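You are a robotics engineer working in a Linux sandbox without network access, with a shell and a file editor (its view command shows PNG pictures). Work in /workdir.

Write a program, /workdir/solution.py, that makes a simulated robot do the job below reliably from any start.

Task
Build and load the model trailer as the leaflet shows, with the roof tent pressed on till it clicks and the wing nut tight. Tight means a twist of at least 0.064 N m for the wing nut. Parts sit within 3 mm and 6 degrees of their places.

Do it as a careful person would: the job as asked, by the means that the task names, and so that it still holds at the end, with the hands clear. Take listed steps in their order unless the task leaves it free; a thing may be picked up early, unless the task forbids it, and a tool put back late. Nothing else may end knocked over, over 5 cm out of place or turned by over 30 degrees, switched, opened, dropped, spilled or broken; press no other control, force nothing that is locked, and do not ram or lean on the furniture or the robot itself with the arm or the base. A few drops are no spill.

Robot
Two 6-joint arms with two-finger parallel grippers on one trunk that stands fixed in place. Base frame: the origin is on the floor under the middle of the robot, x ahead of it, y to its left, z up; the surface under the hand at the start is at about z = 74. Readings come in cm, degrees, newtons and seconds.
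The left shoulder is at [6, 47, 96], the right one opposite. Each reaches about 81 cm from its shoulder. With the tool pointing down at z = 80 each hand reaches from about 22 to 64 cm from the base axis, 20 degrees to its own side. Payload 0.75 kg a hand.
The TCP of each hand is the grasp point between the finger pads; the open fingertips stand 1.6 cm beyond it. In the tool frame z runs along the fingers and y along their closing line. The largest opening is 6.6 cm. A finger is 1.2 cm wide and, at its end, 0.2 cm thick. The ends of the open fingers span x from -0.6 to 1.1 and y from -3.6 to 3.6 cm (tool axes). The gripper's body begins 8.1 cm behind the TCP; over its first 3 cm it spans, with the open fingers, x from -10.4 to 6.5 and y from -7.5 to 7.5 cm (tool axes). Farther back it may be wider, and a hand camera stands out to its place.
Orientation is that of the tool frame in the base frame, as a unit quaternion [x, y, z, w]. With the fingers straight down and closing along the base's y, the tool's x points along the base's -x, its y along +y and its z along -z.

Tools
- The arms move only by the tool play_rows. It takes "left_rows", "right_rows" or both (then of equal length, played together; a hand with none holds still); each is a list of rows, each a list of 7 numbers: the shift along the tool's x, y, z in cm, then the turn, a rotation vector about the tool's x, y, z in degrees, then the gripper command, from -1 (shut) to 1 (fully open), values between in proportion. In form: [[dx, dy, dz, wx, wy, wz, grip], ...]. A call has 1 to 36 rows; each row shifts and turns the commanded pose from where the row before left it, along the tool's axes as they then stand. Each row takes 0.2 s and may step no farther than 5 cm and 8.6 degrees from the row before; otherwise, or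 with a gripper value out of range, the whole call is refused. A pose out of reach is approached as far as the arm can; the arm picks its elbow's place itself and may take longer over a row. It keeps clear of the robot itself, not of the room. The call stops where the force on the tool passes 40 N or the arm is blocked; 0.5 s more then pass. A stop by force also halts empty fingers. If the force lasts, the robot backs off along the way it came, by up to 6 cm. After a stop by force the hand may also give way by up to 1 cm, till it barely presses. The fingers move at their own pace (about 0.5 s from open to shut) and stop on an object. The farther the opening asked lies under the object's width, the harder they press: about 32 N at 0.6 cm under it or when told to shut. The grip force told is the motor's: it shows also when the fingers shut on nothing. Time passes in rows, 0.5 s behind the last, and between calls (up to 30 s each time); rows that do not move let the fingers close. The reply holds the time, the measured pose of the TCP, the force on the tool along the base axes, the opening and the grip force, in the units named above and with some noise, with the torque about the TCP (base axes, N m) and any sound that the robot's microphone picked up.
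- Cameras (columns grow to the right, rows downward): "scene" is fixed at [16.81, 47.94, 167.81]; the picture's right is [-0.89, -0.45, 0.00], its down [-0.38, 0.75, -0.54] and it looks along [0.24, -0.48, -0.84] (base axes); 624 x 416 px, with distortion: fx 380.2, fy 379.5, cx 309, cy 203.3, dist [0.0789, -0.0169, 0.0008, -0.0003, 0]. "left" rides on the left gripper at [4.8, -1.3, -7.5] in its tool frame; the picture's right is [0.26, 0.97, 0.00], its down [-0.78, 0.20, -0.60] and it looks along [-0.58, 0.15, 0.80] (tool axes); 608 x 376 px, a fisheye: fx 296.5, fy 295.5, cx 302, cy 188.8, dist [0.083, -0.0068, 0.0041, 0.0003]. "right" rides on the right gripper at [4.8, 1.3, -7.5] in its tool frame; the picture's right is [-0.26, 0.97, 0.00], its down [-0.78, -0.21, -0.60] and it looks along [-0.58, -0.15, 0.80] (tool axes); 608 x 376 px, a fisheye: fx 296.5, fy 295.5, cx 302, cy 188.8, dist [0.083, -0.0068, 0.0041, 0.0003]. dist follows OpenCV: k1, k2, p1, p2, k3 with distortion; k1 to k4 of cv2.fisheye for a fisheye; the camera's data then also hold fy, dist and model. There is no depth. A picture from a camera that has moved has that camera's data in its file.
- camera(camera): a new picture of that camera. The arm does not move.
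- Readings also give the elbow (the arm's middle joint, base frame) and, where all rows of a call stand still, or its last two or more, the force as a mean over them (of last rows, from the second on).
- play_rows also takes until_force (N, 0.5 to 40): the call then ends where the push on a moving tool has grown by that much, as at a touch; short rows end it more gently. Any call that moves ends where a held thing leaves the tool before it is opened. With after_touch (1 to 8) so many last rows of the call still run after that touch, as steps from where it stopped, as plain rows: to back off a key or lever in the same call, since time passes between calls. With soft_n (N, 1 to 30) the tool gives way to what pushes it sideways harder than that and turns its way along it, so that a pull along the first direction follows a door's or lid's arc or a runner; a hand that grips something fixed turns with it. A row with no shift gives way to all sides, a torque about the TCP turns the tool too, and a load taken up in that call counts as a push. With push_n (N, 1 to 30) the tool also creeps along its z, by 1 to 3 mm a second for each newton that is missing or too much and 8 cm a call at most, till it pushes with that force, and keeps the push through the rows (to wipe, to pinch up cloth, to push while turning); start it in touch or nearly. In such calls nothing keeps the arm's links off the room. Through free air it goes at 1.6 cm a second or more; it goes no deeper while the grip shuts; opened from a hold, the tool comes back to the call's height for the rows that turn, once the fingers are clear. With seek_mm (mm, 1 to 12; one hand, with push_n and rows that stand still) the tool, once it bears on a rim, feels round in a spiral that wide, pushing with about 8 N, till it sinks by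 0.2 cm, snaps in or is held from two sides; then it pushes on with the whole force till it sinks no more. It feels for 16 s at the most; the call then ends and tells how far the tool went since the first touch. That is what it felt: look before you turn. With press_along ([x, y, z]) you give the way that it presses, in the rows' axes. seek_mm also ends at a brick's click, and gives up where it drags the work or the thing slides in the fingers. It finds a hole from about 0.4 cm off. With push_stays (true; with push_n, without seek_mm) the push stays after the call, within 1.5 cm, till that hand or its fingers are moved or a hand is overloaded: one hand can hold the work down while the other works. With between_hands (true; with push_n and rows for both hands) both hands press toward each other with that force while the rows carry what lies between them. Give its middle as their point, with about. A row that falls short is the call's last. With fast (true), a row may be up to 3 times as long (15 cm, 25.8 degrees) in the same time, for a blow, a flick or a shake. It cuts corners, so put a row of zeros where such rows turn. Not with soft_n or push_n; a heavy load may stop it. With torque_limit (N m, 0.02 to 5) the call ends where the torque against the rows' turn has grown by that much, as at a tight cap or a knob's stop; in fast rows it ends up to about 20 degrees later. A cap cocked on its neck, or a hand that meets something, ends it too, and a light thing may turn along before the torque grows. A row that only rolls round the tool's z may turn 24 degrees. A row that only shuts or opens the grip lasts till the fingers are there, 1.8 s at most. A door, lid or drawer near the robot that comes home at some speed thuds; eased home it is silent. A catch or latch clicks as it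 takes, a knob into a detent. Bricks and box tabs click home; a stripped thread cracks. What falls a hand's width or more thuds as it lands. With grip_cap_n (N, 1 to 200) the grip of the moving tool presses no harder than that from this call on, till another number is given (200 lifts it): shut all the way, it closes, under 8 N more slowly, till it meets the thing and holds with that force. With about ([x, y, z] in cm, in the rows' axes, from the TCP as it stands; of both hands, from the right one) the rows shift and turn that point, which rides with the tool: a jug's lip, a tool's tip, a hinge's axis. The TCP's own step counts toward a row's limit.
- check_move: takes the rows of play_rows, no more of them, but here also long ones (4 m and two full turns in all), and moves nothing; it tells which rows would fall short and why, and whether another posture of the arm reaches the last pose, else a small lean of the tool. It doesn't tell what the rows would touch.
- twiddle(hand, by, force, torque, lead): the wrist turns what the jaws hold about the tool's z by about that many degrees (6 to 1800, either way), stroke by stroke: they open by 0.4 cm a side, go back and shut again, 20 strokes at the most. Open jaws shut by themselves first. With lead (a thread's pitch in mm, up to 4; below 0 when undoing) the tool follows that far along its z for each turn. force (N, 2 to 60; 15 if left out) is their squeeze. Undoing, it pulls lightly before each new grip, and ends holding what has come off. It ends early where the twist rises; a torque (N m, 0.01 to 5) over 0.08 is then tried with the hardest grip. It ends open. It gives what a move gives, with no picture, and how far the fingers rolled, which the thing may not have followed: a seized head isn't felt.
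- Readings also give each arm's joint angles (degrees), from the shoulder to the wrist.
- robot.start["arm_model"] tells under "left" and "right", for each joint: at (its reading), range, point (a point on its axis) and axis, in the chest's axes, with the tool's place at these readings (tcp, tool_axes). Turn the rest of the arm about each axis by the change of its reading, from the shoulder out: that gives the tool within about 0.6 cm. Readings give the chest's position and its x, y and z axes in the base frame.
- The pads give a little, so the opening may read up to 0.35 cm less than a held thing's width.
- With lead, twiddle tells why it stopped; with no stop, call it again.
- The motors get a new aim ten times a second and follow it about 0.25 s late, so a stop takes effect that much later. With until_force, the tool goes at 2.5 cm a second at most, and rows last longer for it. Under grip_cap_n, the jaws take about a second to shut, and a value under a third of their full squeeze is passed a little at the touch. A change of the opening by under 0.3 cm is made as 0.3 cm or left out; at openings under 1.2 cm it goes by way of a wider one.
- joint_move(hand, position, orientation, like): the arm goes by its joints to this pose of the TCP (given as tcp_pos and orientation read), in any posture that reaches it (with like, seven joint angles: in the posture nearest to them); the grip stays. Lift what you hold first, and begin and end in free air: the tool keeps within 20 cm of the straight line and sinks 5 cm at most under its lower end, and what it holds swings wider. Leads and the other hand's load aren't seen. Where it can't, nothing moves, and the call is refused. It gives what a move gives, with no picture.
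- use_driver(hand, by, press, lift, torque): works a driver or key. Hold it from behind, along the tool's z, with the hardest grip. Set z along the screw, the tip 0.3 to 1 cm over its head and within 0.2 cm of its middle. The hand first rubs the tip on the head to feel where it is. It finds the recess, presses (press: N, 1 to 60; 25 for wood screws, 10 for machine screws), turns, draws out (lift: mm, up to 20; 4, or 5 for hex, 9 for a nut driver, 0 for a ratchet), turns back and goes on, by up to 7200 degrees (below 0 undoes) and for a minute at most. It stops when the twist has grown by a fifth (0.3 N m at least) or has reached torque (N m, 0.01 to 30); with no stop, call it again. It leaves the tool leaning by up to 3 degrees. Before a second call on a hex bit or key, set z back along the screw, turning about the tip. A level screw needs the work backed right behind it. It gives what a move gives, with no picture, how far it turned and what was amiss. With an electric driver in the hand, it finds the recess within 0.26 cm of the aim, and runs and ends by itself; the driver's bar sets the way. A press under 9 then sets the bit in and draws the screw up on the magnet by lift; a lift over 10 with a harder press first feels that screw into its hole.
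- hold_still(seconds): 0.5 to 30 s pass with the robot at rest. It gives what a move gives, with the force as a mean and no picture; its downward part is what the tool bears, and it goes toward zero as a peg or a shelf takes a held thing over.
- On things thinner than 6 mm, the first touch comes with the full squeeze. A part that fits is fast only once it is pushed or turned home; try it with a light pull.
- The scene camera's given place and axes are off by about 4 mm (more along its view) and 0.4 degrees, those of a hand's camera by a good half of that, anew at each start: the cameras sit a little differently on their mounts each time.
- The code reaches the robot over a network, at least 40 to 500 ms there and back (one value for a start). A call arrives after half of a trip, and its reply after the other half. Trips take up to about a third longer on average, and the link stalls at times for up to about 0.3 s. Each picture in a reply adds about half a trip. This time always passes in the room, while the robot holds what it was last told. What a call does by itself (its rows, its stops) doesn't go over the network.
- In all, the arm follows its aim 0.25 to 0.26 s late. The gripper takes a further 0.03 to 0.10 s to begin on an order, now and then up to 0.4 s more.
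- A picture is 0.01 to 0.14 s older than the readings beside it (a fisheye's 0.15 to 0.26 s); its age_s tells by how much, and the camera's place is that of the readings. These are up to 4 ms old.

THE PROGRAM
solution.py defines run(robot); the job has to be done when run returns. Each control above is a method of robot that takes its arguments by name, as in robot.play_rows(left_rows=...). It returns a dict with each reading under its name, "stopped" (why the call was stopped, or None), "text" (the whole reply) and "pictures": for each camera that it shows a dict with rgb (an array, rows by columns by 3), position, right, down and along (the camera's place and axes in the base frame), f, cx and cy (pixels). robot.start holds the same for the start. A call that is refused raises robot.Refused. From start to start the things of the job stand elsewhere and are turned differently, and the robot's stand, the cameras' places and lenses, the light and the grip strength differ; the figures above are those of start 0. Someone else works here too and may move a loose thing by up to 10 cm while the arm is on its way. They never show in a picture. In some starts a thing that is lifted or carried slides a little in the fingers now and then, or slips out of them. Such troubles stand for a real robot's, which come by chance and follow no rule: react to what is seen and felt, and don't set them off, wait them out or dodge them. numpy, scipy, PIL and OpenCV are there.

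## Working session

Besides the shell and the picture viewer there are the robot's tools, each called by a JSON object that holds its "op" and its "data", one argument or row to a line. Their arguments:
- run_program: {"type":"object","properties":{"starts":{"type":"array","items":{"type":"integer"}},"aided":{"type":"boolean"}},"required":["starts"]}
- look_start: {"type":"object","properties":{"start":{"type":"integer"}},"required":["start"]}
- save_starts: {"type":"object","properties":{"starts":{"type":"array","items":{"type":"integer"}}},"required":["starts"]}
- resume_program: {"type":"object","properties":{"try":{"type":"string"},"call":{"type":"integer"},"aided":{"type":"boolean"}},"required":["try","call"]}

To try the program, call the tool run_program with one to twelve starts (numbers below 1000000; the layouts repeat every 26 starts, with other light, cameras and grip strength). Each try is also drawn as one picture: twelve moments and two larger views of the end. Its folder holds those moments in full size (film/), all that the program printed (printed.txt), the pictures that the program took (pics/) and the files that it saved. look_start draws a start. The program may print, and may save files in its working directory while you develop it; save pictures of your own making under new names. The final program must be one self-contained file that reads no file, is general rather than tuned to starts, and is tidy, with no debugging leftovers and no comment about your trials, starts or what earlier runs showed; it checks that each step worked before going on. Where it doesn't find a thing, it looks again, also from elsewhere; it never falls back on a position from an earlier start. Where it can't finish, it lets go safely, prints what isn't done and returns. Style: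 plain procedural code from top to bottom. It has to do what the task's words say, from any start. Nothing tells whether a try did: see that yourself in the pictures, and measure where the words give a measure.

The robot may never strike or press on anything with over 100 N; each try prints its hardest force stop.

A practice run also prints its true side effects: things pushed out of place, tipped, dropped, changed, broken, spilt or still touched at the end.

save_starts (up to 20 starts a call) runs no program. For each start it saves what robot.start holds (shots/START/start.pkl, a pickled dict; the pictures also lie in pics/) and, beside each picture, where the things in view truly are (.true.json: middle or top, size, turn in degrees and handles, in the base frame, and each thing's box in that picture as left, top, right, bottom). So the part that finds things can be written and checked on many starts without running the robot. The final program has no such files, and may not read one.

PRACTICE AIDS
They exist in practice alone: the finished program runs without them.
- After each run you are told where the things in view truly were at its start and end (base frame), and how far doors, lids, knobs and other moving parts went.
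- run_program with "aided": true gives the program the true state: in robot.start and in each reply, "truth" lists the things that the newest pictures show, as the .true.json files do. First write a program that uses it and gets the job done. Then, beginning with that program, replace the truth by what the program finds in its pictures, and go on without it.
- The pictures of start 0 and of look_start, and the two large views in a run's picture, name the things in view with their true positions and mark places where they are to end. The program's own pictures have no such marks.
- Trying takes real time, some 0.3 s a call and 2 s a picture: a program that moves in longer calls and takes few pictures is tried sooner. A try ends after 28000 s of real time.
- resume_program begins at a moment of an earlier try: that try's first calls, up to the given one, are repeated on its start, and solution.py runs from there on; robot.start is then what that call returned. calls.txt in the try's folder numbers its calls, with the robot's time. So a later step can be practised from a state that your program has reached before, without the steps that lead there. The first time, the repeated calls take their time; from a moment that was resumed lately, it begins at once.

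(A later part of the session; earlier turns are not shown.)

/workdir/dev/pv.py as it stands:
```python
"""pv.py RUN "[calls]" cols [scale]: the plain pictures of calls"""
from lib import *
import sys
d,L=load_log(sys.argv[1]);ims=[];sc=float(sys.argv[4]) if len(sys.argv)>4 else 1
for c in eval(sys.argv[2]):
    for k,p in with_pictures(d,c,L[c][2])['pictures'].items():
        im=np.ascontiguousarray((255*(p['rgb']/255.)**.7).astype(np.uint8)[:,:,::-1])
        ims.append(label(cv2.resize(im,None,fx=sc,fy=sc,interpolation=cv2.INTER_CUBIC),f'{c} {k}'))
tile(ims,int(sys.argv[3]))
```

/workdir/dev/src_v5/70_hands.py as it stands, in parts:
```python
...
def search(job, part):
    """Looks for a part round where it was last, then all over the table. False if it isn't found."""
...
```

{"op": "run_program", "data": {
  "starts": [128,129,130,131,132,133,134,135,136,137,138,139]
}}

```text
start 128: the program ran to its end; ended at 1465 s after 736 calls; force stops 0; side effects: none; picture: runs/025_start128/film.png
truly, at the start (base frame, cm): model water tank middle [66.8, 33.0, 75.9], turned 123.0 degrees; model cool box middle [57.0, 27.7, 76.6], turned -90.0 degrees; model tool chest middle [57.0, 20.4, 76.4], turned -90.0 degrees; model gas bottle middle [49.0, 23.2, 77.1], turned -90.0 degrees; model fuel can middle [49.0, 35.7, 77.1], turned -90.0 degrees; model mudguard middle [46.3, 42.0, 75.1], turned 12.0 degrees; long side panel middle [33.5, 9.2, 77.0], turned -90.0 degrees; short end panel middle [38.0, -29.3, 77.0], turned -90.0 degrees; rack hoop middle [47.8, -27.3, 79.8], turned -90.0 degrees; model fuel can middle [49.0, 28.9, 77.1], turned -90.0 degrees; model mudguard middle [33.5, 40.1, 75.6], turned 20.0 degrees; long side panel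 middle [33.5, -11.8, 77.0], turned -90.0 degrees; short end panel middle [33.0, -29.3, 77.0], turned -90.0 degrees; rack hoop middle [43.0, -27.3, 79.8], turned -90.0 degrees; roof rack middle [56.5, -30.8, 77.6], turned -90.0 degrees; trailer spare wheel middle [30.8, 25.0, 76.1], turned -175.0 degrees
truly, at the end (base frame, cm): model water tank middle [66.8, 33.0, 75.9], turned 123.0 degrees; model cool box middle [57.0, 27.7, 76.6], turned -90.0 degrees; model fuel can middle [49.0, 35.7, 77.1], turned -90.0 degrees; model mudguard middle [46.3, 42.0, 75.1], turned 12.0 degrees; long side panel middle [33.5, 9.2, 77.0], turned -90.0 degrees; short end panel middle [38.0, -29.3, 77.0], turned -90.0 degrees; rack hoop middle [45.4, 0.0, 84.7], turned 6.0 degrees; model fuel can middle [49.0, 28.9, 77.1], turned -90.0 degrees; model mudguard middle [33.5, 40.1, 75.6], turned 20.0 degrees; long side panel middle [33.5, -11.8, 77.0], turned -90.0 degrees; short end panel middle [33.0, -29.3, 77.0], turned -90.0 degrees; rack hoop middle [47.3, -18.7, 84.7], turned 6.0 degrees; roof rack middle [46.4, -9.4, 90.2], turned -85.0 degrees; trailer spare wheel middle [46.9, -14.6, 90.1], turned -110.0 degrees; wing nut middle [46.9, -14.6, 92.1], turned -5.0 degrees; model roof tent middle [46.1, -5.8, 90.1], turned -85.0 degrees
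began 14:13:55
12 hoop True; 13 hoop True; 14 rack True; 15 wheel True; 16 tent True; 17 nut True; Not done: can, bottle, side, side, end, end, hoop, hoop, rack, wheel, tent, nut
ended 14:53:07 calls 736 real 2351 in robot 1962 cpu 250

start 129: the program ran to its end; ended at 1179 s after 515 calls; force stops 0; side effects: trailer gas on the floor; picture: runs/025_start129/film.png
truly, at the start (base frame, cm): model water tank middle [57.0, 35.2, 76.8], turned -90.0 degrees; model cool box middle [66.4, 28.1, 75.7], turned -88.0 degrees; model tool chest middle [57.0, 20.4, 76.4], turned -90.0 degrees; model gas bottle middle [26.5, 30.4, 75.1], turned 102.0 degrees; model fuel can middle [35.3, 42.2, 76.2], turned -94.0 degrees; model mudguard middle [41.5, 32.7, 76.0], turned -90.0 degrees; long side panel middle [33.5, 9.2, 77.0], turned -90.0 degrees; short end panel middle [38.0, -29.3, 77.0], turned -90.0 degrees; rack hoop middle [47.8, -27.3, 79.8], turned -90.0 degrees; model fuel can middle [48.8, 35.8, 77.1], turned 172.0 degrees; model mudguard middle [34.5, 32.7, 76.0], turned -90.0 degrees; long side panel middle [33.5, -11.8, 77.0], turned -90.0 degrees; short end panel middle [33.0, -29.3, 77.0], turned -90.0 degrees; rack hoop middle [43.0, -27.3, 79.8], turned -90.0 degrees; roof rack middle [56.5, -30.8, 77.6], turned -90.0 degrees; trailer spare wheel middle [40.5, 22.7, 76.1], turned -90.0 degrees
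truly, at the end (base frame, cm): model water tank middle [46.1, -3.9, 83.0], turned -90.0 degrees; model cool box middle [45.9, -9.6, 82.8], turned -90.0 degrees; model tool chest middle [46.0, -15.1, 82.6], turned 89.0 degrees; model gas bottle middle [2.5, 54.4, 1.1], turned -148.0 degrees; model fuel can middle [35.3, 42.2, 76.2], turned -94.0 degrees; model mudguard middle [54.0, -10.7, 80.4], turned -90.0 degrees; long side panel middle [33.5, 9.2, 77.0], turned -90.0 degrees; short end panel middle [38.0, -29.3, 77.0], turned -90.0 degrees; rack hoop middle [47.8, -27.3, 79.8], turned -90.0 degrees; model fuel can middle [48.9, 3.1, 82.7], turned -90.0 degrees; model mudguard middle [38.0, -10.5, 80.4], turned 90.0 degrees; long side panel middle [33.5, -11.8, 77.0], turned -90.0 degrees; short end panel middle [33.0, -29.3, 77.0], turned -90.0 degrees; rack hoop middle [43.0, -27.3, 79.8], turned -90.0 degrees; roof rack middle [56.5, -30.8, 77.6], turned -90.0 degrees; trailer spare wheel middle [40.5, 22.7, 76.1], turned -90.0 degrees
began 14:15:27
0 mudguard True; 1 mudguard True; 2 tank True; 3 cooler True; 4 chest True; 5 can True; 7 bottle False; Not done: can, bottle, side, side, end, end, hoop, hoop, rack, wheel, tent, nut
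ended 14:41:49 calls 515 real 1582 in robot 1394 cpu 110

start 130: the program ran to its end; ended at 1920 s after 703 calls; force stops 0; side effects: trailer hoop1 on the floor; picture: runs/025_start130/film.png
truly, at the start (base frame, cm): model water tank middle [66.6, 27.2, 75.9], turned -46.0 degrees; model cool box middle [57.0, 22.7, 76.6], turned -90.0 degrees; model tool chest middle [57.0, 15.4, 76.4], turned -90.0 degrees; model gas bottle middle [34.8, 15.7, 77.1], turned -174.0 degrees; model fuel can middle [49.0, 30.7, 77.1], turned -90.0 degrees; model mudguard middle [48.5, 36.8, 75.1], turned -179.0 degrees; long side panel middle [33.5, 4.2, 77.0], turned -90.0 degrees; short end panel middle [38.0, -34.3, 77.0], turned -90.0 degrees; rack hoop middle [47.8, -32.3, 79.8], turned -90.0 degrees; model fuel can middle [49.0, 23.9, 77.1], turned -90.0 degrees; model mudguard middle [31.0, 33.2, 75.6], turned -7.0 degrees; long side panel middle [33.5, -16.8, 77.0], turned -90.0 degrees; short end panel middle [33.0, -34.3, 77.0], turned -90.0 degrees; rack hoop middle [43.0, -32.3, 79.8], turned -90.0 degrees; roof rack middle [56.5, -35.8, 77.6], turned -90.0 degrees; trailer spare wheel middle [40.5, 17.7, 76.1], turned -90.0 degrees
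truly, at the end (base frame, cm): model water tank middle [66.6, 27.2, 75.9], turned -46.0 degrees; model cool box middle [57.0, 22.7, 76.6], turned -90.0 degrees; model tool chest middle [57.0, 15.4, 76.4], turned -90.0 degrees; model gas bottle middle [34.8, 15.7, 77.1], turned -174.0 degrees; model fuel can middle [49.0, 30.7, 77.1], turned -90.0 degrees; model mudguard middle [48.5, 36.8, 75.1], turned -179.0 degrees; long side panel middle [40.5, -14.1, 81.9], turned 90.0 degrees; short end panel middle [46.1, -4.7, 81.9], turned -179.0 degrees; rack hoop middle [54.6, -10.4, 80.0], turned 45.0 degrees; model fuel can middle [49.0, 23.9, 77.1], turned -90.0 degrees; model mudguard middle [31.0, 33.2, 75.6], turned -7.0 degrees; long side panel middle [51.7, -14.0, 81.9], turned 90.0 degrees; short end panel middle [46.2, -23.5, 81.9], turned 0.0 degrees; roof rack middle [56.5, -35.8, 77.6], turned -90.0 degrees; trailer spare wheel middle [40.5, 17.7, 76.1], turned -90.0 degrees; model roof tent middle [31.7, -45.5, 76.1], turned -149.0 degrees
began 14:15:54
8 side True; 9 side True; 10 end True; 11 end True; 12 hoop False; Not done: chest, can, can, bottle, side, side, end, end, hoop, hoop, rack, wheel, tent, nut
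ended 15:00:01 calls 703 real 2647 in robot 1914 cpu 599

start 131: the program ran to its end; ended at 1070 s after 400 calls; force stops 0; side effects: none; picture: runs/025_start131/film.png
truly, at the start (base frame, cm): model water tank middle [64.6, 27.6, 76.5], turned 38.0 degrees; model cool box middle [57.0, 27.7, 76.6], turned -90.0 degrees; model tool chest middle [57.0, 20.4, 76.4], turned -90.0 degrees; model gas bottle middle [49.0, 23.2, 77.1], turned -90.0 degrees; model fuel can middle [43.6, 42.0, 76.2], turned -22.0 degrees; model mudguard middle [41.5, 32.7, 76.0], turned -90.0 degrees; long side panel middle [33.5, 9.2, 77.0], turned -90.0 degrees; short end panel middle [38.0, -29.3, 77.0], turned -90.0 degrees; rack hoop middle [47.8, -27.3, 79.8], turned -90.0 degrees; model fuel can middle [26.1, 26.3, 74.8], turned -123.0 degrees; model mudguard middle [32.4, 40.0, 75.6], turned -52.0 degrees; long side panel middle [33.5, -11.8, 77.0], turned -90.0 degrees; short end panel middle [33.0, -29.3, 77.0], turned -90.0 degrees; rack hoop middle [43.0, -27.3, 79.8], turned -90.0 degrees; roof rack middle [56.5, -30.8, 77.6], turned -90.0 degrees; trailer spare wheel middle [40.5, 22.7, 76.1], turned -90.0 degrees
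truly, at the end (base frame, cm): model water tank middle [64.6, 27.6, 76.5], turned 38.0 degrees; model cool box middle [57.0, 27.7, 76.6], turned -90.0 degrees; model tool chest middle [57.0, 20.4, 76.4], turned -90.0 degrees; model gas bottle middle [49.0, 23.2, 77.1], turned -90.0 degrees; model fuel can middle [43.6, 42.0, 76.2], turned -22.0 degrees; model mudguard middle [41.5, 32.7, 76.0], turned -90.0 degrees; long side panel middle [33.5, 9.2, 77.0], turned -90.0 degrees; short end panel middle [38.0, -29.3, 77.0], turned -89.0 degrees; rack hoop middle [47.9, -18.6, 84.7], turned 7.0 degrees; model fuel can middle [26.1, 26.3, 74.8], turned -123.0 degrees; model mudguard middle [32.4, 40.0, 75.6], turned -52.0 degrees; long side panel middle [33.5, -11.8, 77.0], turned -90.0 degrees; short end panel middle [33.0, -29.3, 77.0], turned -90.0 degrees; rack hoop middle [45.5, 0.0, 84.7], turned 7.0 degrees; roof rack middle [63.2, -22.6, 75.2], turned -81.0 degrees; trailer spare wheel middle [40.5, 22.7, 76.1], turned -90.0 degrees
began 14:18:10
12 hoop True; 13 hoop True; 14 rack False; Not done: tank, cooler, chest, can, can, bottle, side, side, end, end, hoop, hoop, rack, wheel, tent, nut
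ended 14:43:13 calls 400 real 1503 in robot 1191 cpu 219

start 132: the program ran to its end; ended at 1223 s after 657 calls; force stops 0; side effects: none; picture: runs/025_start132/film.png
truly, at the start (base frame, cm): model water tank middle [66.5, 32.2, 75.9], turned -159.0 degrees; model cool box middle [57.0, 27.7, 76.6], turned -90.0 degrees; model tool chest middle [57.0, 20.4, 76.4], turned -90.0 degrees; model gas bottle middle [30.0, 23.3, 77.1], turned 99.0 degrees; model fuel can middle [32.1, 41.8, 76.2], turned 117.0 degrees; model mudguard middle [41.5, 32.7, 76.0], turned -90.0 degrees; long side panel middle [33.5, 9.2, 77.0], turned -90.0 degrees; short end panel middle [38.0, -29.3, 77.0], turned -90.0 degrees; rack hoop middle [47.8, -27.3, 79.8], turned -90.0 degrees; model fuel can middle [49.0, 28.9, 77.1], turned -90.0 degrees; model mudguard middle [31.7, 33.0, 75.6], turned -2.0 degrees; long side panel middle [33.5, -11.8, 77.0], turned -90.0 degrees; short end panel middle [33.0, -29.3, 77.0], turned -90.0 degrees; rack hoop middle [43.0, -27.3, 79.8], turned -90.0 degrees; roof rack middle [56.5, -30.8, 77.6], turned -90.0 degrees; trailer spare wheel middle [40.5, 22.7, 76.1], turned -90.0 degrees
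truly, at the end (base frame, cm): model water tank middle [46.0, -3.9, 83.0], turned 90.0 degrees; model cool box middle [46.1, -9.5, 82.8], turned 90.0 degrees; model tool chest middle [46.1, -15.1, 82.6], turned -90.0 degrees; model gas bottle middle [46.1, 5.4, 82.7], turned 164.0 degrees; model fuel can middle [32.1, 41.8, 76.2], turned 117.0 degrees; model mudguard middle [54.0, -10.5, 80.4], turned 90.0 degrees; long side panel middle [33.5, 9.2, 77.0], turned -90.0 degrees; short end panel middle [38.0, -29.3, 77.0], turned -90.0 degrees; rack hoop middle [47.8, -27.3, 79.8], turned -90.0 degrees; model fuel can middle [48.8, 3.1, 82.7], turned -90.0 degrees; model mudguard middle [38.0, -10.5, 80.4], turned 90.0 degrees; long side panel middle [33.5, -11.8, 77.0], turned -90.0 degrees; short end panel middle [33.0, -29.3, 77.0], turned -90.0 degrees; rack hoop middle [43.0, -27.3, 79.8], turned -90.0 degrees; roof rack middle [56.5, -30.8, 77.6], turned -90.0 degrees; trailer spare wheel middle [40.5, 22.7, 76.1], turned -90.0 degrees
began 14:18:15
0 mudguard True; 1 mudguard True; 2 tank True; 3 cooler True; 4 chest True; 5 can True; 7 bottle True; Not done: bottle, side, side, end, end, hoop, hoop, rack, wheel, tent, nut
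ended 14:47:26 calls 657 real 1750 in robot 1485 cpu 155

start 133: the program ran to its end; ended at 1081 s after 590 calls; force stops 0; side effects: none; picture: runs/025_start133/film.png
truly, at the start (base frame, cm): model water tank middle [65.6, 22.7, 76.4], turned 57.0 degrees; model cool box middle [57.0, 22.7, 76.6], turned -90.0 degrees; model tool chest middle [57.0, 15.4, 76.4], turned -90.0 degrees; model gas bottle middle [35.2, 15.9, 77.1], turned 175.0 degrees; model fuel can middle [46.7, 30.9, 77.1], turned 26.0 degrees; model mudguard middle [41.5, 27.7, 76.0], turned -90.0 degrees; long side panel middle [33.5, 4.2, 77.0], turned -90.0 degrees; short end panel middle [38.0, -34.3, 77.0], turned -90.0 degrees; rack hoop middle [47.8, -32.3, 79.8], turned -90.0 degrees; model fuel can middle [38.3, 36.9, 76.2], turned -167.0 degrees; model mudguard middle [34.7, 26.0, 76.0], turned -90.0 degrees; long side panel middle [33.5, -16.8, 77.0], turned -90.0 degrees; short end panel middle [33.0, -34.3, 77.0], turned -90.0 degrees; rack hoop middle [43.0, -32.3, 79.8], turned -90.0 degrees; roof rack middle [56.5, -35.8, 77.6], turned -90.0 degrees; trailer spare wheel middle [40.5, 17.7, 76.1], turned -90.0 degrees
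truly, at the end (base frame, cm): model water tank middle [65.6, 22.7, 76.4], turned 57.0 degrees; model cool box middle [57.0, 22.7, 76.6], turned -90.0 degrees; model tool chest middle [57.0, 15.4, 76.4], turned -90.0 degrees; model gas bottle middle [35.2, 15.9, 77.1], turned 175.0 degrees; model fuel can middle [46.7, 30.9, 77.1], turned 26.0 degrees; model mudguard middle [41.5, 27.7, 76.0], turned -90.0 degrees; long side panel middle [40.7, -14.2, 81.9], turned 91.0 degrees; short end panel middle [46.0, -4.7, 81.9], turned 1.0 degrees; rack hoop middle [46.1, -4.7, 84.7], turned -179.0 degrees; model fuel can middle [38.3, 36.9, 76.2], turned -167.0 degrees; model mudguard middle [34.7, 26.0, 76.0], turned -90.0 degrees; long side panel middle [51.9, -14.0, 81.9], turned -89.0 degrees; short end panel middle [46.5, -23.5, 81.9], turned -179.0 degrees; rack hoop middle [42.5, -32.3, 79.8], turned -90.0 degrees; roof rack middle [56.5, -35.8, 77.6], turned -90.0 degrees; trailer spare wheel middle [40.5, 17.7, 76.1], turned -90.0 degrees
began 14:13:49
8 side True; 9 side True; 10 end True; 11 end True; 12 hoop True; Not done: can, can, bottle, side, side, end, end, hoop, hoop, rack, wheel, tent, nut
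ended 14:42:32 calls 590 real 1723 in robot 1478 cpu 176

start 134: the program ran to its end; ended at 967 s after 408 calls; force stops 0; side effects: none; picture: runs/025_start134/film.png
truly, at the start (base frame, cm): model water tank middle [57.0, 35.2, 76.8], turned -90.0 degrees; model cool box middle [66.6, 31.6, 75.7], turned 1.0 degrees; model tool chest middle [57.0, 20.4, 76.4], turned -90.0 degrees; model gas bottle middle [49.0, 23.2, 77.1], turned -90.0 degrees; model fuel can middle [42.4, 36.0, 77.1], turned 97.0 degrees; model mudguard middle [32.0, 42.0, 75.1], turned 0.0 degrees; long side panel middle [33.5, 9.2, 77.0], turned -90.0 degrees; short end panel middle [38.0, -29.3, 77.0], turned -90.0 degrees; rack hoop middle [47.8, -27.3, 79.8], turned -90.0 degrees; model fuel can middle [45.3, 41.1, 76.2], turned -171.0 degrees; model mudguard middle [32.4, 32.5, 76.0], turned 93.0 degrees; long side panel middle [33.5, -11.8, 77.0], turned -90.0 degrees; short end panel middle [33.0, -29.3, 77.0], turned -90.0 degrees; rack hoop middle [43.0, -27.3, 79.8], turned -90.0 degrees; roof rack middle [56.5, -30.8, 77.6], turned -90.0 degrees; trailer spare wheel middle [40.5, 22.7, 76.1], turned -90.0 degrees
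truly, at the end (base frame, cm): model water tank middle [57.0, 35.2, 76.8], turned -90.0 degrees; model cool box middle [66.6, 31.6, 75.7], turned 1.0 degrees; model tool chest middle [57.0, 20.4, 76.4], turned -90.0 degrees; model gas bottle middle [49.0, 23.2, 77.1], turned -90.0 degrees; model fuel can middle [42.4, 36.0, 77.1], turned 97.0 degrees; model mudguard middle [32.0, 42.0, 75.1], turned 0.0 degrees; long side panel middle [33.5, 9.2, 77.0], turned -90.0 degrees; short end panel middle [38.0, -29.3, 77.0], turned -90.0 degrees; rack hoop middle [47.2, -18.7, 84.7], turned -174.0 degrees; model fuel can middle [45.3, 41.1, 76.2], turned -171.0 degrees; model mudguard middle [32.4, 32.5, 76.0], turned 93.0 degrees; long side panel middle [33.5, -11.8, 77.0], turned -90.0 degrees; short end panel middle [33.0, -29.3, 77.0], turned -90.0 degrees; rack hoop middle [45.4, 0.0, 84.7], turned -174.0 degrees; roof rack middle [62.5, -22.2, 75.2], turned -83.0 degrees; trailer spare wheel middle [40.5, 22.7, 76.1], turned -90.0 degrees
began 14:13:54
12 hoop True; 13 hoop True; 14 rack False; Not done: tank, cooler, chest, can, can, bottle, side, side, end, end, hoop, hoop, rack, wheel, tent, nut
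ended 14:40:16 calls 408 real 1582 in robot 1200 cpu 279

start 135: the program ran to its end; ended at 1026 s after 443 calls; force stops 0; side effects: trailer guard1 on the floor; picture: runs/025_start135/film.png
truly, at the start (base frame, cm): model water tank middle [73.7, 34.2, 76.6], turned -88.0 degrees; model cool box middle [67.0, 27.7, 76.6], turned -90.0 degrees; model tool chest middle [67.0, 20.4, 76.4], turned -90.0 degrees; model gas bottle middle [59.0, 23.2, 77.1], turned -90.0 degrees; model fuel can middle [58.1, 38.6, 77.1], turned -54.0 degrees; model mudguard middle [51.5, 32.7, 76.0], turned -90.0 degrees; long side panel middle [43.5, 9.2, 77.0], turned -90.0 degrees; short end panel middle [48.0, -29.3, 77.0], turned -90.0 degrees; rack hoop middle [57.8, -27.3, 79.8], turned -90.0 degrees; model fuel can middle [40.0, 33.5, 77.1], turned -157.0 degrees; model mudguard middle [44.5, 32.7, 76.0], turned -90.0 degrees; long side panel middle [43.5, -11.8, 77.0], turned -90.0 degrees; short end panel middle [43.0, -29.3, 77.0], turned -90.0 degrees; rack hoop middle [53.0, -27.3, 79.8], turned -90.0 degrees; roof rack middle [66.5, -30.8, 77.6], turned -90.0 degrees; trailer spare wheel middle [50.5, 22.7, 76.1], turned -90.0 degrees
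truly, at the end (base frame, cm): model water tank middle [64.8, 17.1, 77.0], turned 87.0 degrees; model cool box middle [54.5, -9.4, 82.8], turned 89.0 degrees; model tool chest middle [67.1, 20.8, 76.4], turned -94.0 degrees; model gas bottle middle [54.4, 5.6, 82.7], turned -163.0 degrees; model mudguard middle [62.5, -10.4, 80.4], turned 90.0 degrees; long side panel middle [43.5, 9.2, 77.0], turned -90.0 degrees; short end panel middle [48.0, -29.3, 77.0], turned -90.0 degrees; rack hoop middle [57.8, -27.3, 79.8], turned -90.0 degrees; model fuel can middle [57.2, 3.3, 82.7], turned 90.0 degrees; model mudguard middle [30.7, -23.3, 1.1], turned 3.0 degrees; long side panel middle [43.5, -11.8, 77.0], turned -90.0 degrees; short end panel middle [43.0, -29.3, 77.0], turned -90.0 degrees; rack hoop middle [53.0, -27.3, 79.8], turned -90.0 degrees; roof rack middle [66.5, -30.8, 77.6], turned -90.0 degrees; trailer spare wheel middle [50.5, 22.7, 76.1], turned -90.0 degrees; wing nut middle [38.4, 23.9, 74.8], turned 149.0 degrees
began 14:18:17
0 mudguard True; 1 mudguard False; 2 tank False; 3 cooler True; 4 chest False; 5 can True; 7 bottle True; Not done: chest, can, can, bottle, side, side, end, end, hoop, hoop, rack, wheel, tent, nut
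ended 14:42:01 calls 443 real 1424 in robot 1164 cpu 156

start 136: the program ran to its end; ended at 2508 s after 1659 calls; force stops 0; side effects: trailer hoop1 on the floor; picture: runs/025_start136/film.png
truly, at the start (base frame, cm): model water tank middle [74.1, 35.2, 76.6], turned -104.0 degrees; model cool box middle [67.0, 27.7, 76.6], turned -90.0 degrees; model tool chest middle [67.0, 20.4, 76.4], turned -90.0 degrees; model gas bottle middle [52.0, 42.0, 76.2], turned 73.0 degrees; model fuel can middle [59.8, 36.6, 77.1], turned 34.0 degrees; model mudguard middle [51.5, 32.7, 76.0], turned -90.0 degrees; long side panel middle [43.5, 9.2, 77.0], turned -90.0 degrees; short end panel middle [48.0, -29.3, 77.0], turned -90.0 degrees; rack hoop middle [57.8, -27.3, 79.8], turned -90.0 degrees; model fuel can middle [35.6, 38.3, 74.8], turned 68.0 degrees; model mudguard middle [44.5, 32.7, 76.0], turned -90.0 degrees; long side panel middle [43.5, -11.8, 77.0], turned -90.0 degrees; short end panel middle [43.0, -29.3, 77.0], turned -90.0 degrees; rack hoop middle [53.0, -27.3, 79.8], turned -90.0 degrees; roof rack middle [66.5, -30.8, 77.6], turned -90.0 degrees; trailer spare wheel middle [50.5, 22.7, 76.1], turned -90.0 degrees
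truly, at the end (base frame, cm): model water tank middle [74.1, 35.2, 76.6], turned -104.0 degrees; model cool box middle [67.0, 27.7, 76.6], turned -90.0 degrees; model tool chest middle [67.0, 20.4, 76.4], turned -90.0 degrees; model gas bottle middle [52.0, 42.0, 76.2], turned 73.0 degrees; model fuel can middle [59.8, 36.6, 77.1], turned 34.0 degrees; model mudguard middle [51.5, 32.7, 76.0], turned -90.0 degrees; long side panel middle [49.4, -9.4, 81.9], turned 91.0 degrees; short end panel middle [54.9, 0.0, 81.9], turned -179.0 degrees; rack hoop middle [57.8, -27.3, 79.8], turned -90.0 degrees; model mudguard middle [44.5, 32.7, 76.0], turned -90.0 degrees; long side panel middle [60.6, -9.4, 81.9], turned 91.0 degrees; short end panel middle [55.1, -18.8, 81.9], turned 0.0 degrees; rack hoop middle [45.1, -6.4, 0.4], turned 160.0 degrees; roof rack middle [66.5, -30.8, 77.6], turned -90.0 degrees; trailer spare wheel middle [50.5, 22.7, 76.1], turned -90.0 degrees; wing nut middle [39.7, 21.5, 75.7], turned -169.0 degrees
began 14:18:13
8 side True; 9 side True; 10 end True; 11 end True; 12 hoop False; Not done: chest, can, can, bottle, side, side, end, end, hoop, hoop, rack, wheel, tent, nut
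ended 15:16:26 calls 1659 real 3493 in robot 2956 cpu 447

start 137: the program ran to its end; ended at 1129 s after 491 calls; force stops 0; side effects: none; picture: runs/025_start137/film.png
truly, at the start (base frame, cm): model water tank middle [65.2, 21.0, 76.5], turned 52.0 degrees; model cool box middle [57.0, 17.7, 76.6], turned -90.0 degrees; model tool chest middle [57.0, 10.4, 76.4], turned -90.0 degrees; model gas bottle middle [34.5, 11.7, 77.1], turned -11.0 degrees; model fuel can middle [32.6, 20.9, 77.1], turned 114.0 degrees; model mudguard middle [41.7, 30.4, 75.6], turned 81.0 degrees; long side panel middle [33.5, -0.8, 77.0], turned -90.0 degrees; short end panel middle [38.0, -39.3, 77.0], turned -90.0 degrees; rack hoop middle [47.8, -37.3, 79.8], turned -90.0 degrees; model fuel can middle [48.6, 31.1, 76.2], turned 146.0 degrees; model mudguard middle [32.5, 31.9, 75.1], turned -7.0 degrees; long side panel middle [33.5, -21.8, 77.0], turned -90.0 degrees; short end panel middle [33.0, -39.3, 77.0], turned -90.0 degrees; rack hoop middle [43.0, -37.3, 79.8], turned -90.0 degrees; roof rack middle [56.5, -40.8, 77.6], turned -90.0 degrees; trailer spare wheel middle [40.5, 12.7, 76.1], turned -90.0 degrees
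truly, at the end (base frame, cm): model water tank middle [65.2, 21.0, 76.5], turned 52.0 degrees; model cool box middle [57.0, 17.7, 76.6], turned -90.0 degrees; model tool chest middle [57.0, 10.4, 76.4], turned -90.0 degrees; model gas bottle middle [34.5, 11.7, 77.1], turned -11.0 degrees; model fuel can middle [32.6, 20.9, 77.1], turned 114.0 degrees; model mudguard middle [41.7, 30.4, 75.6], turned 81.0 degrees; long side panel middle [33.5, -0.8, 77.0], turned -90.0 degrees; short end panel middle [38.0, -39.3, 77.0], turned -90.0 degrees; rack hoop middle [50.5, -7.9, 84.7], turned 0.0 degrees; model fuel can middle [48.6, 31.1, 76.2], turned 146.0 degrees; model mudguard middle [32.5, 31.9, 75.1], turned -7.0 degrees; long side panel middle [33.5, -21.8, 77.0], turned -90.0 degrees; short end panel middle [33.0, -39.3, 77.0], turned -90.0 degrees; rack hoop middle [50.5, -26.7, 84.7], turned 0.0 degrees; roof rack middle [50.6, -17.3, 90.2], turned -90.0 degrees; trailer spare wheel middle [50.6, -22.5, 90.1], turned 46.0 degrees
began 14:13:55
12 hoop True; 13 hoop True; 14 rack True; 15 wheel True; 16 tent True; 17 nut False; Not done: can, can, bottle, side, side, end, end, hoop, hoop, rack, wheel, tent, nut
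ended 14:42:16 calls 491 real 1701 in robot 1430 cpu 200

start 138: the program ran to its end; ended at 1473 s after 646 calls; force stops 0; side effects: none; picture: runs/025_start138/film.png
truly, at the start (base frame, cm): model water tank middle [63.8, 34.5, 76.6], turned -13.0 degrees; model cool box middle [64.6, 24.6, 76.2], turned 10.0 degrees; model tool chest middle [57.0, 20.4, 76.4], turned -90.0 degrees; model gas bottle middle [33.5, 41.9, 76.2], turned 90.0 degrees; model fuel can middle [46.7, 40.9, 76.7], turned -77.0 degrees; model mudguard middle [41.5, 32.7, 76.0], turned -90.0 degrees; long side panel middle [33.5, 9.2, 77.0], turned -90.0 degrees; short end panel middle [38.0, -29.3, 77.0], turned -90.0 degrees; rack hoop middle [47.8, -27.3, 79.8], turned -90.0 degrees; model fuel can middle [49.0, 28.9, 77.1], turned -90.0 degrees; model mudguard middle [29.7, 27.1, 75.6], turned -49.0 degrees; long side panel middle [33.5, -11.8, 77.0], turned -90.0 degrees; short end panel middle [33.0, -29.3, 77.0], turned -90.0 degrees; rack hoop middle [43.0, -27.3, 79.8], turned -90.0 degrees; roof rack middle [56.5, -30.8, 77.6], turned -90.0 degrees; trailer spare wheel middle [40.5, 22.7, 76.1], turned -90.0 degrees
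truly, at the end (base frame, cm): model water tank middle [44.9, -4.0, 83.0], turned 96.0 degrees; model cool box middle [45.4, -9.5, 82.8], turned 96.0 degrees; model tool chest middle [46.1, -15.1, 82.6], turned -84.0 degrees; model gas bottle middle [44.0, 5.3, 82.7], turned 66.0 degrees; model fuel can middle [46.7, 40.9, 76.7], turned -77.0 degrees; model mudguard middle [37.6, -11.5, 80.4], turned 96.0 degrees; long side panel middle [33.5, 9.2, 77.0], turned -90.0 degrees; short end panel middle [38.0, -29.3, 77.0], turned -90.0 degrees; rack hoop middle [47.8, -27.3, 79.8], turned -90.0 degrees; model fuel can middle [46.8, 3.2, 82.7], turned -84.0 degrees; model mudguard middle [53.5, -9.8, 80.4], turned -84.0 degrees; long side panel middle [33.5, -11.8, 77.0], turned -90.0 degrees; short end panel middle [33.0, -29.3, 77.0], turned -90.0 degrees; rack hoop middle [43.0, -27.3, 79.8], turned -90.0 degrees; roof rack middle [56.5, -30.8, 77.6], turned -90.0 degrees; trailer spare wheel middle [40.5, 22.7, 76.1], turned -90.0 degrees
began 14:15:53
0 mudguard True; 1 mudguard True; 2 tank True; 3 cooler True; 4 chest True; 5 can True; 7 bottle True; Not done: bottle, side, side, end, end, hoop, hoop, rack, wheel, tent, nut
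ended 14:49:15 calls 646 real 2003 in robot 1676 cpu 214

start 139: the program ran to its end; ended at 1114 s after 498 calls; force stops 0; side effects: none; picture: runs/025_start139/film.png
truly, at the start (base frame, cm): model water tank middle [64.8, 33.8, 76.5], turned -74.0 degrees; model cool box middle [57.0, 27.7, 76.6], turned -90.0 degrees; model tool chest middle [57.0, 20.4, 76.4], turned -90.0 degrees; model gas bottle middle [49.0, 23.2, 77.1], turned -90.0 degrees; model fuel can middle [42.2, 36.5, 77.1], turned -14.0 degrees; model mudguard middle [35.0, 41.0, 75.1], turned 5.0 degrees; long side panel middle [33.5, 9.2, 77.0], turned -90.0 degrees; short end panel middle [38.0, -29.3, 77.0], turned -90.0 degrees; rack hoop middle [47.8, -27.3, 79.8], turned -90.0 degrees; model fuel can middle [32.9, 22.7, 77.1], turned -106.0 degrees; model mudguard middle [34.5, 32.7, 76.0], turned -90.0 degrees; long side panel middle [33.5, -11.8, 77.0], turned -90.0 degrees; short end panel middle [33.0, -29.3, 77.0], turned -90.0 degrees; rack hoop middle [43.0, -27.3, 79.8], turned -90.0 degrees; roof rack middle [56.5, -30.8, 77.6], turned -90.0 degrees; trailer spare wheel middle [40.5, 22.7, 76.1], turned -90.0 degrees
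truly, at the end (base frame, cm): model water tank middle [64.8, 33.8, 76.5], turned -74.0 degrees; model cool box middle [57.0, 27.7, 76.6], turned -90.0 degrees; model tool chest middle [57.0, 20.4, 76.4], turned -90.0 degrees; model gas bottle middle [49.0, 23.2, 77.1], turned -90.0 degrees; model fuel can middle [42.2, 36.5, 77.1], turned -14.0 degrees; model mudguard middle [35.0, 41.0, 75.1], turned 5.0 degrees; long side panel middle [40.8, -9.9, 81.9], turned -84.0 degrees; short end panel middle [45.3, 0.0, 81.9], turned -174.0 degrees; rack hoop middle [47.8, -27.3, 79.8], turned -90.0 degrees; model fuel can middle [32.9, 22.7, 77.1], turned -106.0 degrees; model mudguard middle [34.5, 32.7, 76.0], turned -90.0 degrees; long side panel middle [51.9, -8.8, 81.9], turned 96.0 degrees; short end panel middle [47.3, -18.7, 81.9], turned -174.0 degrees; rack hoop middle [44.9, 2.7, 79.6], turned 15.0 degrees; roof rack middle [56.5, -30.8, 77.6], turned -90.0 degrees; trailer spare wheel middle [40.5, 22.7, 76.1], turned -90.0 degrees
began 14:15:43
8 side True; 9 side True; 10 end True; 11 end True; 12 hoop False; Not done: chest, can, can, bottle, side, side, end, end, hoop, hoop, rack, wheel, tent, nut
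ended 14:44:07 calls 498 real 1704 in robot 1328 cpu 245
```

```bash
cd /workdir; for s in 128 129 130 131 132 133 134 135 136 137 138 139; do echo "== $s"; grep -E "FORCED|RESULT|HANDED|DRAG|NO PLAN|GRASP|UNSEEN|ELSEWHERE|INSERT FAILED|LOST|OUT|MOVE|SEARCH|Trace|Error" runs/025_start$s/trace.txt | python3 -c "
import sys,re
out=[]
for l in sys.stdin:
    w=l.split()
    k=w[1]
    if k=='FORCED': out.append('\n  '+w[0]+w[3]+' drop'+re.sub(r'\.\d+','',''.join(x+' ' for x in w[5:])).replace('[ ','['))
    elif k=='RESULT': out.append('=> '+w[-1]+w[0])
    elif k=='MOVE': out.append('M'+w[4][0]+('s' if w[5]=='True' else 'r'))
    elif k=='SEARCH': out.append('S'+re.search(r'\] +(\d\.\d\d)',l[8:]).group(1))
    elif k=='LOST': out.append('L')
    elif k=='HANDED': out.append('HANDED'+w[2][0])
    else: out.append(k+('_'+w[2] if k in('NO','GRASP') else ''))
print(' '.join(out))
"; done
```

```text
== 128
Mrs 
  [65]hoop drop[47 -10 85]  L S0.58 S0.58 S0.58 S0.58 S0.58 S0.58 S0.58 Mrs => True[174] Mrs 
  [185]hoop drop[44 -24 84]  L S0.59 Mrr HANDEDT HANDEDT => True[290] Mrs 
  [301]rack drop[55 -30 92]  L S0.70 Mrs => True[389] Mls 
  [402]wheel drop[37 21 94]  L S0.82 Mls => True[507] Mrs 
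  [518]tent drop[39 -42 84]  L S0.85 Mrs => True[575] Mlr 
  [586]nut drop[30 6 80]  L S0.63 DRAG Mnr Mlr Mrs => True[734]
== 129
Mlr Mrs => True[98] Mls 
  [109]mudguard drop[39 14 85]  L S0.85 Mls => True[164] Mls 
  [174]tank drop[58. 27 81]  L S0.90 Mls => True[210] Mlr 
  [224]cooler drop[27 -4 81]  L S0.94 Mrs => True[279] Mlr 
  [290]chest drop[27 -0 79]  L S0.80 Mrs => True[328] Mls 
  [340]can drop[50 8 82 ]  L S0.73 Mlr Mls => True[415] Mlr 
  [425]bottle drop[34 31 77]  L S0.40 S0.40 S0.40 S0.40 S0.40 S0.40 S0.40 S0.40 S0.40 S0.40 S0.40 S0.40 S0.40 => False[513]
== 130
Mrs 
  [63]side drop[39 -15 84]  L S0.78 Mlr HANDEDT => True[131] Mrs 
  [141]side drop[32 3 80]  L S0.72 Mrs => True[195] Mrs 
  [206]end drop[42 -28 88]  L S0.61 Mrr GRASP_FAILED NO_GRASP Mrr GRASP_FAILED NO_GRASP UNSEEN HANDEDT => True[345] Mrs 
  [356]end drop[37 -31 88]  L S0.76 Mrs => True[397] Mrs 
  [408]hoop drop[46 -7 87]  L S0.40 S0.40 S0.40 S0.40 S0.45 S0.45 S0.45 Mrr S0.50 S0.50 S0.50 S0.50 S0.50 S0.50 S0.50 Mrs S0.49 S0.49 S0.49 S0.49 S0.49 S0.49 S0.49 Mrs S0.43 S0.43 S0.43 S0.43 S0.49 S0.49 S0.49 Mrs S0.48 S0.48 S0.48 S0.48 S0.48 S0.48 S0.48 Mrs S0.51 S0.51 S0.51 S0.51 S0.51 S0.51 S0.51 NO_PLAN => False[701]
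== 131
Mrs 
  [63]hoop drop[46 -8 88]  L S0.73 Mrr HANDEDT => True[165] Mrs 
  [178]hoop drop[47 -22 84]  L S0.80 Mrr HANDEDT GRASP_FAILED NO_GRASP HANDEDT => True[295] Mrs 
  [308]rack drop[54 -23 92]  L S0.40 S0.40 S0.40 S0.40 S0.40 S0.40 S0.40 S0.40 S0.40 S0.40 S0.40 S0.40 S0.40 => False[398]
== 132
Mlr Mrs => True[113] Mls 
  [124]mudguard drop[31 32 85]  L S0.86 Mls => True[220] Mls 
  [232]tank drop[49 -0 84]  L S0.43 S0.43 S0.43 S0.61 DRAG S0.83 Mnr Mrs => True[326] Mlr 
  [337]cooler drop[26 0 84]  L S0.91 Mrs => True[373] Mlr 
  [386]chest drop[27 0 79]  L S0.87 Mrs Mrs => True[464] Mls 
  [475]can drop[49 5 82]  L Mls GRASP_FAILED NO_GRASP Mls => True[544] Mls 
  [554]bottle drop[42 9 85]  L S0.84 Mlr Mls => True[655]
== 133
Mrs 
  [63]side drop[50 -14 83]  => True[85] Mrs 
  [97]side drop[37 -2 83]  L S0.73 Mlr HANDEDT => True[173] Mrs 
  [184]end drop[44 -23 88]  L S0.73 Mrr HANDEDT => True[266] Mrs 
  [278]end drop[40 -28 87]  L S0.85 Mrr HANDEDT HANDEDT => True[360] Mrs 
  [371]hoop drop[49 -12 89]  L S0.52 S0.52 S0.52 S0.52 S0.52 S0.52 S0.52 Mrr HANDEDT => True[588]
== 134
Mrs 
  [68]hoop drop[45 0 86]  L S0.62 Mlr HANDEDT => True[174] Mrs 
  [187]hoop drop[47 -23 84]  L S0.73 Mrr L S0.74 Mrr HANDEDT HANDEDT => True[336] Mrs S0.79 Mrs 
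  [355]rack drop[54 -22 92]  L S0.42 S0.42 S0.42 S0.42 S0.42 S0.42 S0.42 NO_PLAN => False[406]
== 135
Mlr Mrs => True[104] Mlr 
  [134]mudguard drop[39 6 84]  L S0.40 S0.40 S0.40 S0.40 S0.40 S0.40 S0.40 S0.40 S0.40 S0.40 S0.40 S0.40 S0.40 => False[220] Mlr 
  [231]tank drop[64 16 83]  L S0.88 NO_PLAN => False[240] Mlr 
  [254]cooler drop[37 0 79]  L S0.93 Mrs => True[292] NO_PLAN => False[292] Mls 
  [306]can drop[58 3 83]  L Mls S0.72 Mls => True[353] Mls 
  [363]bottle drop[58 22 79]  L S0.82 Mls => True[441]
== 136
Mrs 
  [66]side drop[43 -12 81 ]  L S0.79 Mlr HANDEDT INSERT Mrs UNSEEN Mrs GRASP_FAILED NO_GRASP Mrs UNSEEN Mrs => True[1049] Mrs 
  [1059]side drop[43 8 78]  L S0.84 Mlr HANDEDT => True[1136] Mrs 
  [1146]end drop[47 -29 88]  L S0.40 S0.40 S0.40 S0.40 S0.53 S0.53 S0.59 Mrs => True[1398] Mrs 
  [1411]end drop[46 -26 87]  L S0.80 Mrr OUT HANDEDT HANDEDT => True[1494] Mrs 
  [1506]hoop drop[53 -2 95 ]  L S0.51 S0.51 S0.51 S0.51 S0.51 S0.51 S0.51 Mrr GRASP_FAILED NO_GRASP Mrr UNSEEN Mrr UNSEEN Mrr UNSEEN Mrr GRASP_FAILED NO_GRASP Mrr GRASP_FAILED NO_GRASP Mrr GRASP_FAILED NO_GRASP Mrr GRASP_FAILED NO_GRASP Mrr UNSEEN => False[1657]
== 137
Mrs 
  [47]hoop drop[51 -10 85]  L S0.78 Mlr OUT HANDEDT => True[143] Mrs 
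  [156]hoop drop[44 -35 83]  L S0.82 Mrr HANDEDT HANDEDT => True[256] Mrs 
  [269]rack drop[56 -37 92]  L S0.74 Mrs OUT => True[343] Mlr UNSEEN S0.70 Mlr 
  [370]wheel drop[39 2 80]  L S0.89 Mrs => True[416] Mrs 
  [426]tent drop[46 -42 92]  L S0.87 Mrs => True[469] Mlr 
  [480]nut drop[29 10 78]  L S0.55 NO_PLAN => False[489]
== 138
Mlr Mrs => True[124] Mls 
  [135]mudguard drop[47 9 83]  L S0.56 S0.56 S0.56 S0.56 S0.56 S0.56 S0.56 DRAG S0.59 Mnr Mlr OUT HANDEDT => True[257] Mls 
  [269]tank drop[47 -1 83]  L S0.91 Mls => True[310] Mls 
  [321]cooler drop[55 0 88]  L S0.87 DRAG Mnr Mlr Mrs => True[385] Mlr 
  [396]chest drop[26 -0 77]  L S0.82 Mrs => True[434] Mls 
  [445]can drop[45 2 82]  L Mls S0.85 Mlr Mls => True[528] Mls 
  [538]bottle drop[45 13 84]  L S0.75 Mlr OUT Mlr Mls => True[644]
== 139
Mrs 
  [63]side drop[41 -8 86]  L S0.75 Mrs => True[166] Mrs GRASP_FAILED NO_GRASP Mrs 
  [189]side drop[39 0 84]  L S0.80 Mlr HANDEDT => True[255] Mrs 
  [265]end drop[40 -25 87]  L S0.84 Mrr OUT HANDEDT => True[337] Mrs 
  [350]end drop[33 -29 85 ]  L S0.67 Mrs => True[413] Mrs 
  [423]hoop drop[45 0 85]  L S0.47 S0.47 S0.57 S0.57 S0.57 S0.57 S0.59 Mls S0.48 S0.50 S0.60 NO_PLAN => False[496]
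```

```bash
cd /workdir; ls runs/025_start130/film | head -20; grep -E "FORCED DROP hoop" -A3 runs/025_start130/trace.txt | cut -c1-150;  grep -E "SEARCH hoop|MOVE hoop" runs/025_start130/trace.txt | cut -c1-200 | awk 'NR<=9 || /MOVE/'; cd dev; python3 pv.py 025_start130 "[404,412,414,416,430,432]" 3 0.9
```

```text
00_0s.png
01_42s.png
02_124s.png
03_205s.png
04_291s.png
05_408s.png
06_630s.png
07_881s.png
08_1107s.png
09_1320s.png
10_1648s.png
11_1920s.png
[408] FORCED DROP hoop 2 [46.23 -7.03 87.65]
[410]    LOST hoop 2 0.00 0.78 [45.86 -6.84 95.39]
[420]    try hoop 2 [0.02 0.02 1.  ] 2 0.32 [  6.62  -0.23   1.1    2.03   1.6  168.21]
[420]    try hoop 2 [0.02 0.   1.  ] 2 0.21 [ 6.64  2.03  1.09  0.23 -0.96 -0.22]
[397] MOVE hoop 2 right True 0.86 lean 9.78 10.00 [0.56 0.   7.78] [45.49 -5.07 81.06] 760.20
[420] SEARCH hoop 2 [46.35 -6.89 74.82] 0.40 False
[427] SEARCH hoop 2 [35.69 24.92 74.82] 0.40 False
[433] SEARCH hoop 2 [57.69 24.81 74.82] 0.40 False
[440] SEARCH hoop 2 [37.57  0.91 74.82] 0.40 False
[447] SEARCH hoop 2 [ 37.47 -21.09  74.82] 0.45 [ 59.88 -12.19  75.34  91.8    0.77   5.32]
[454] SEARCH hoop 2 [ 39.35 -45.1   74.82] 0.45 [ 59.88 -12.19  75.34  91.8    0.77   5.32]
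[460] SEARCH hoop 2 [ 57.44 -27.18  74.82] 0.45 [ 59.88 -12.19  75.34  91.8    0.77   5.32]
[460] MOVE hoop 2 right False 0.83 lean 3.43 47.76 [-2.2   1.36  6.92] [ 31.  -8. 102.] 953.70
[509] MOVE hoop 2 right True 0.86 lean 12.32 10.00 [1.57 0.   7.91] [45.49 -5.07 81.06] 1134.70
[557] MOVE hoop 2 right True 0.86 lean 10.54 10.00 [0.56 0.   7.78] [45.49 -5.07 81.06] 1307.30
[605] MOVE hoop 2 right True 0.86 lean 15.96 20.00 [-5.9   0.    7.67] [45.49 -5.07 81.06] 1501.10
[653] MOVE hoop 2 right True 0.86 lean 6.71 5.00 [2.28 0.   7.82] [45.49 -5.07 81.06] 1703.40
```

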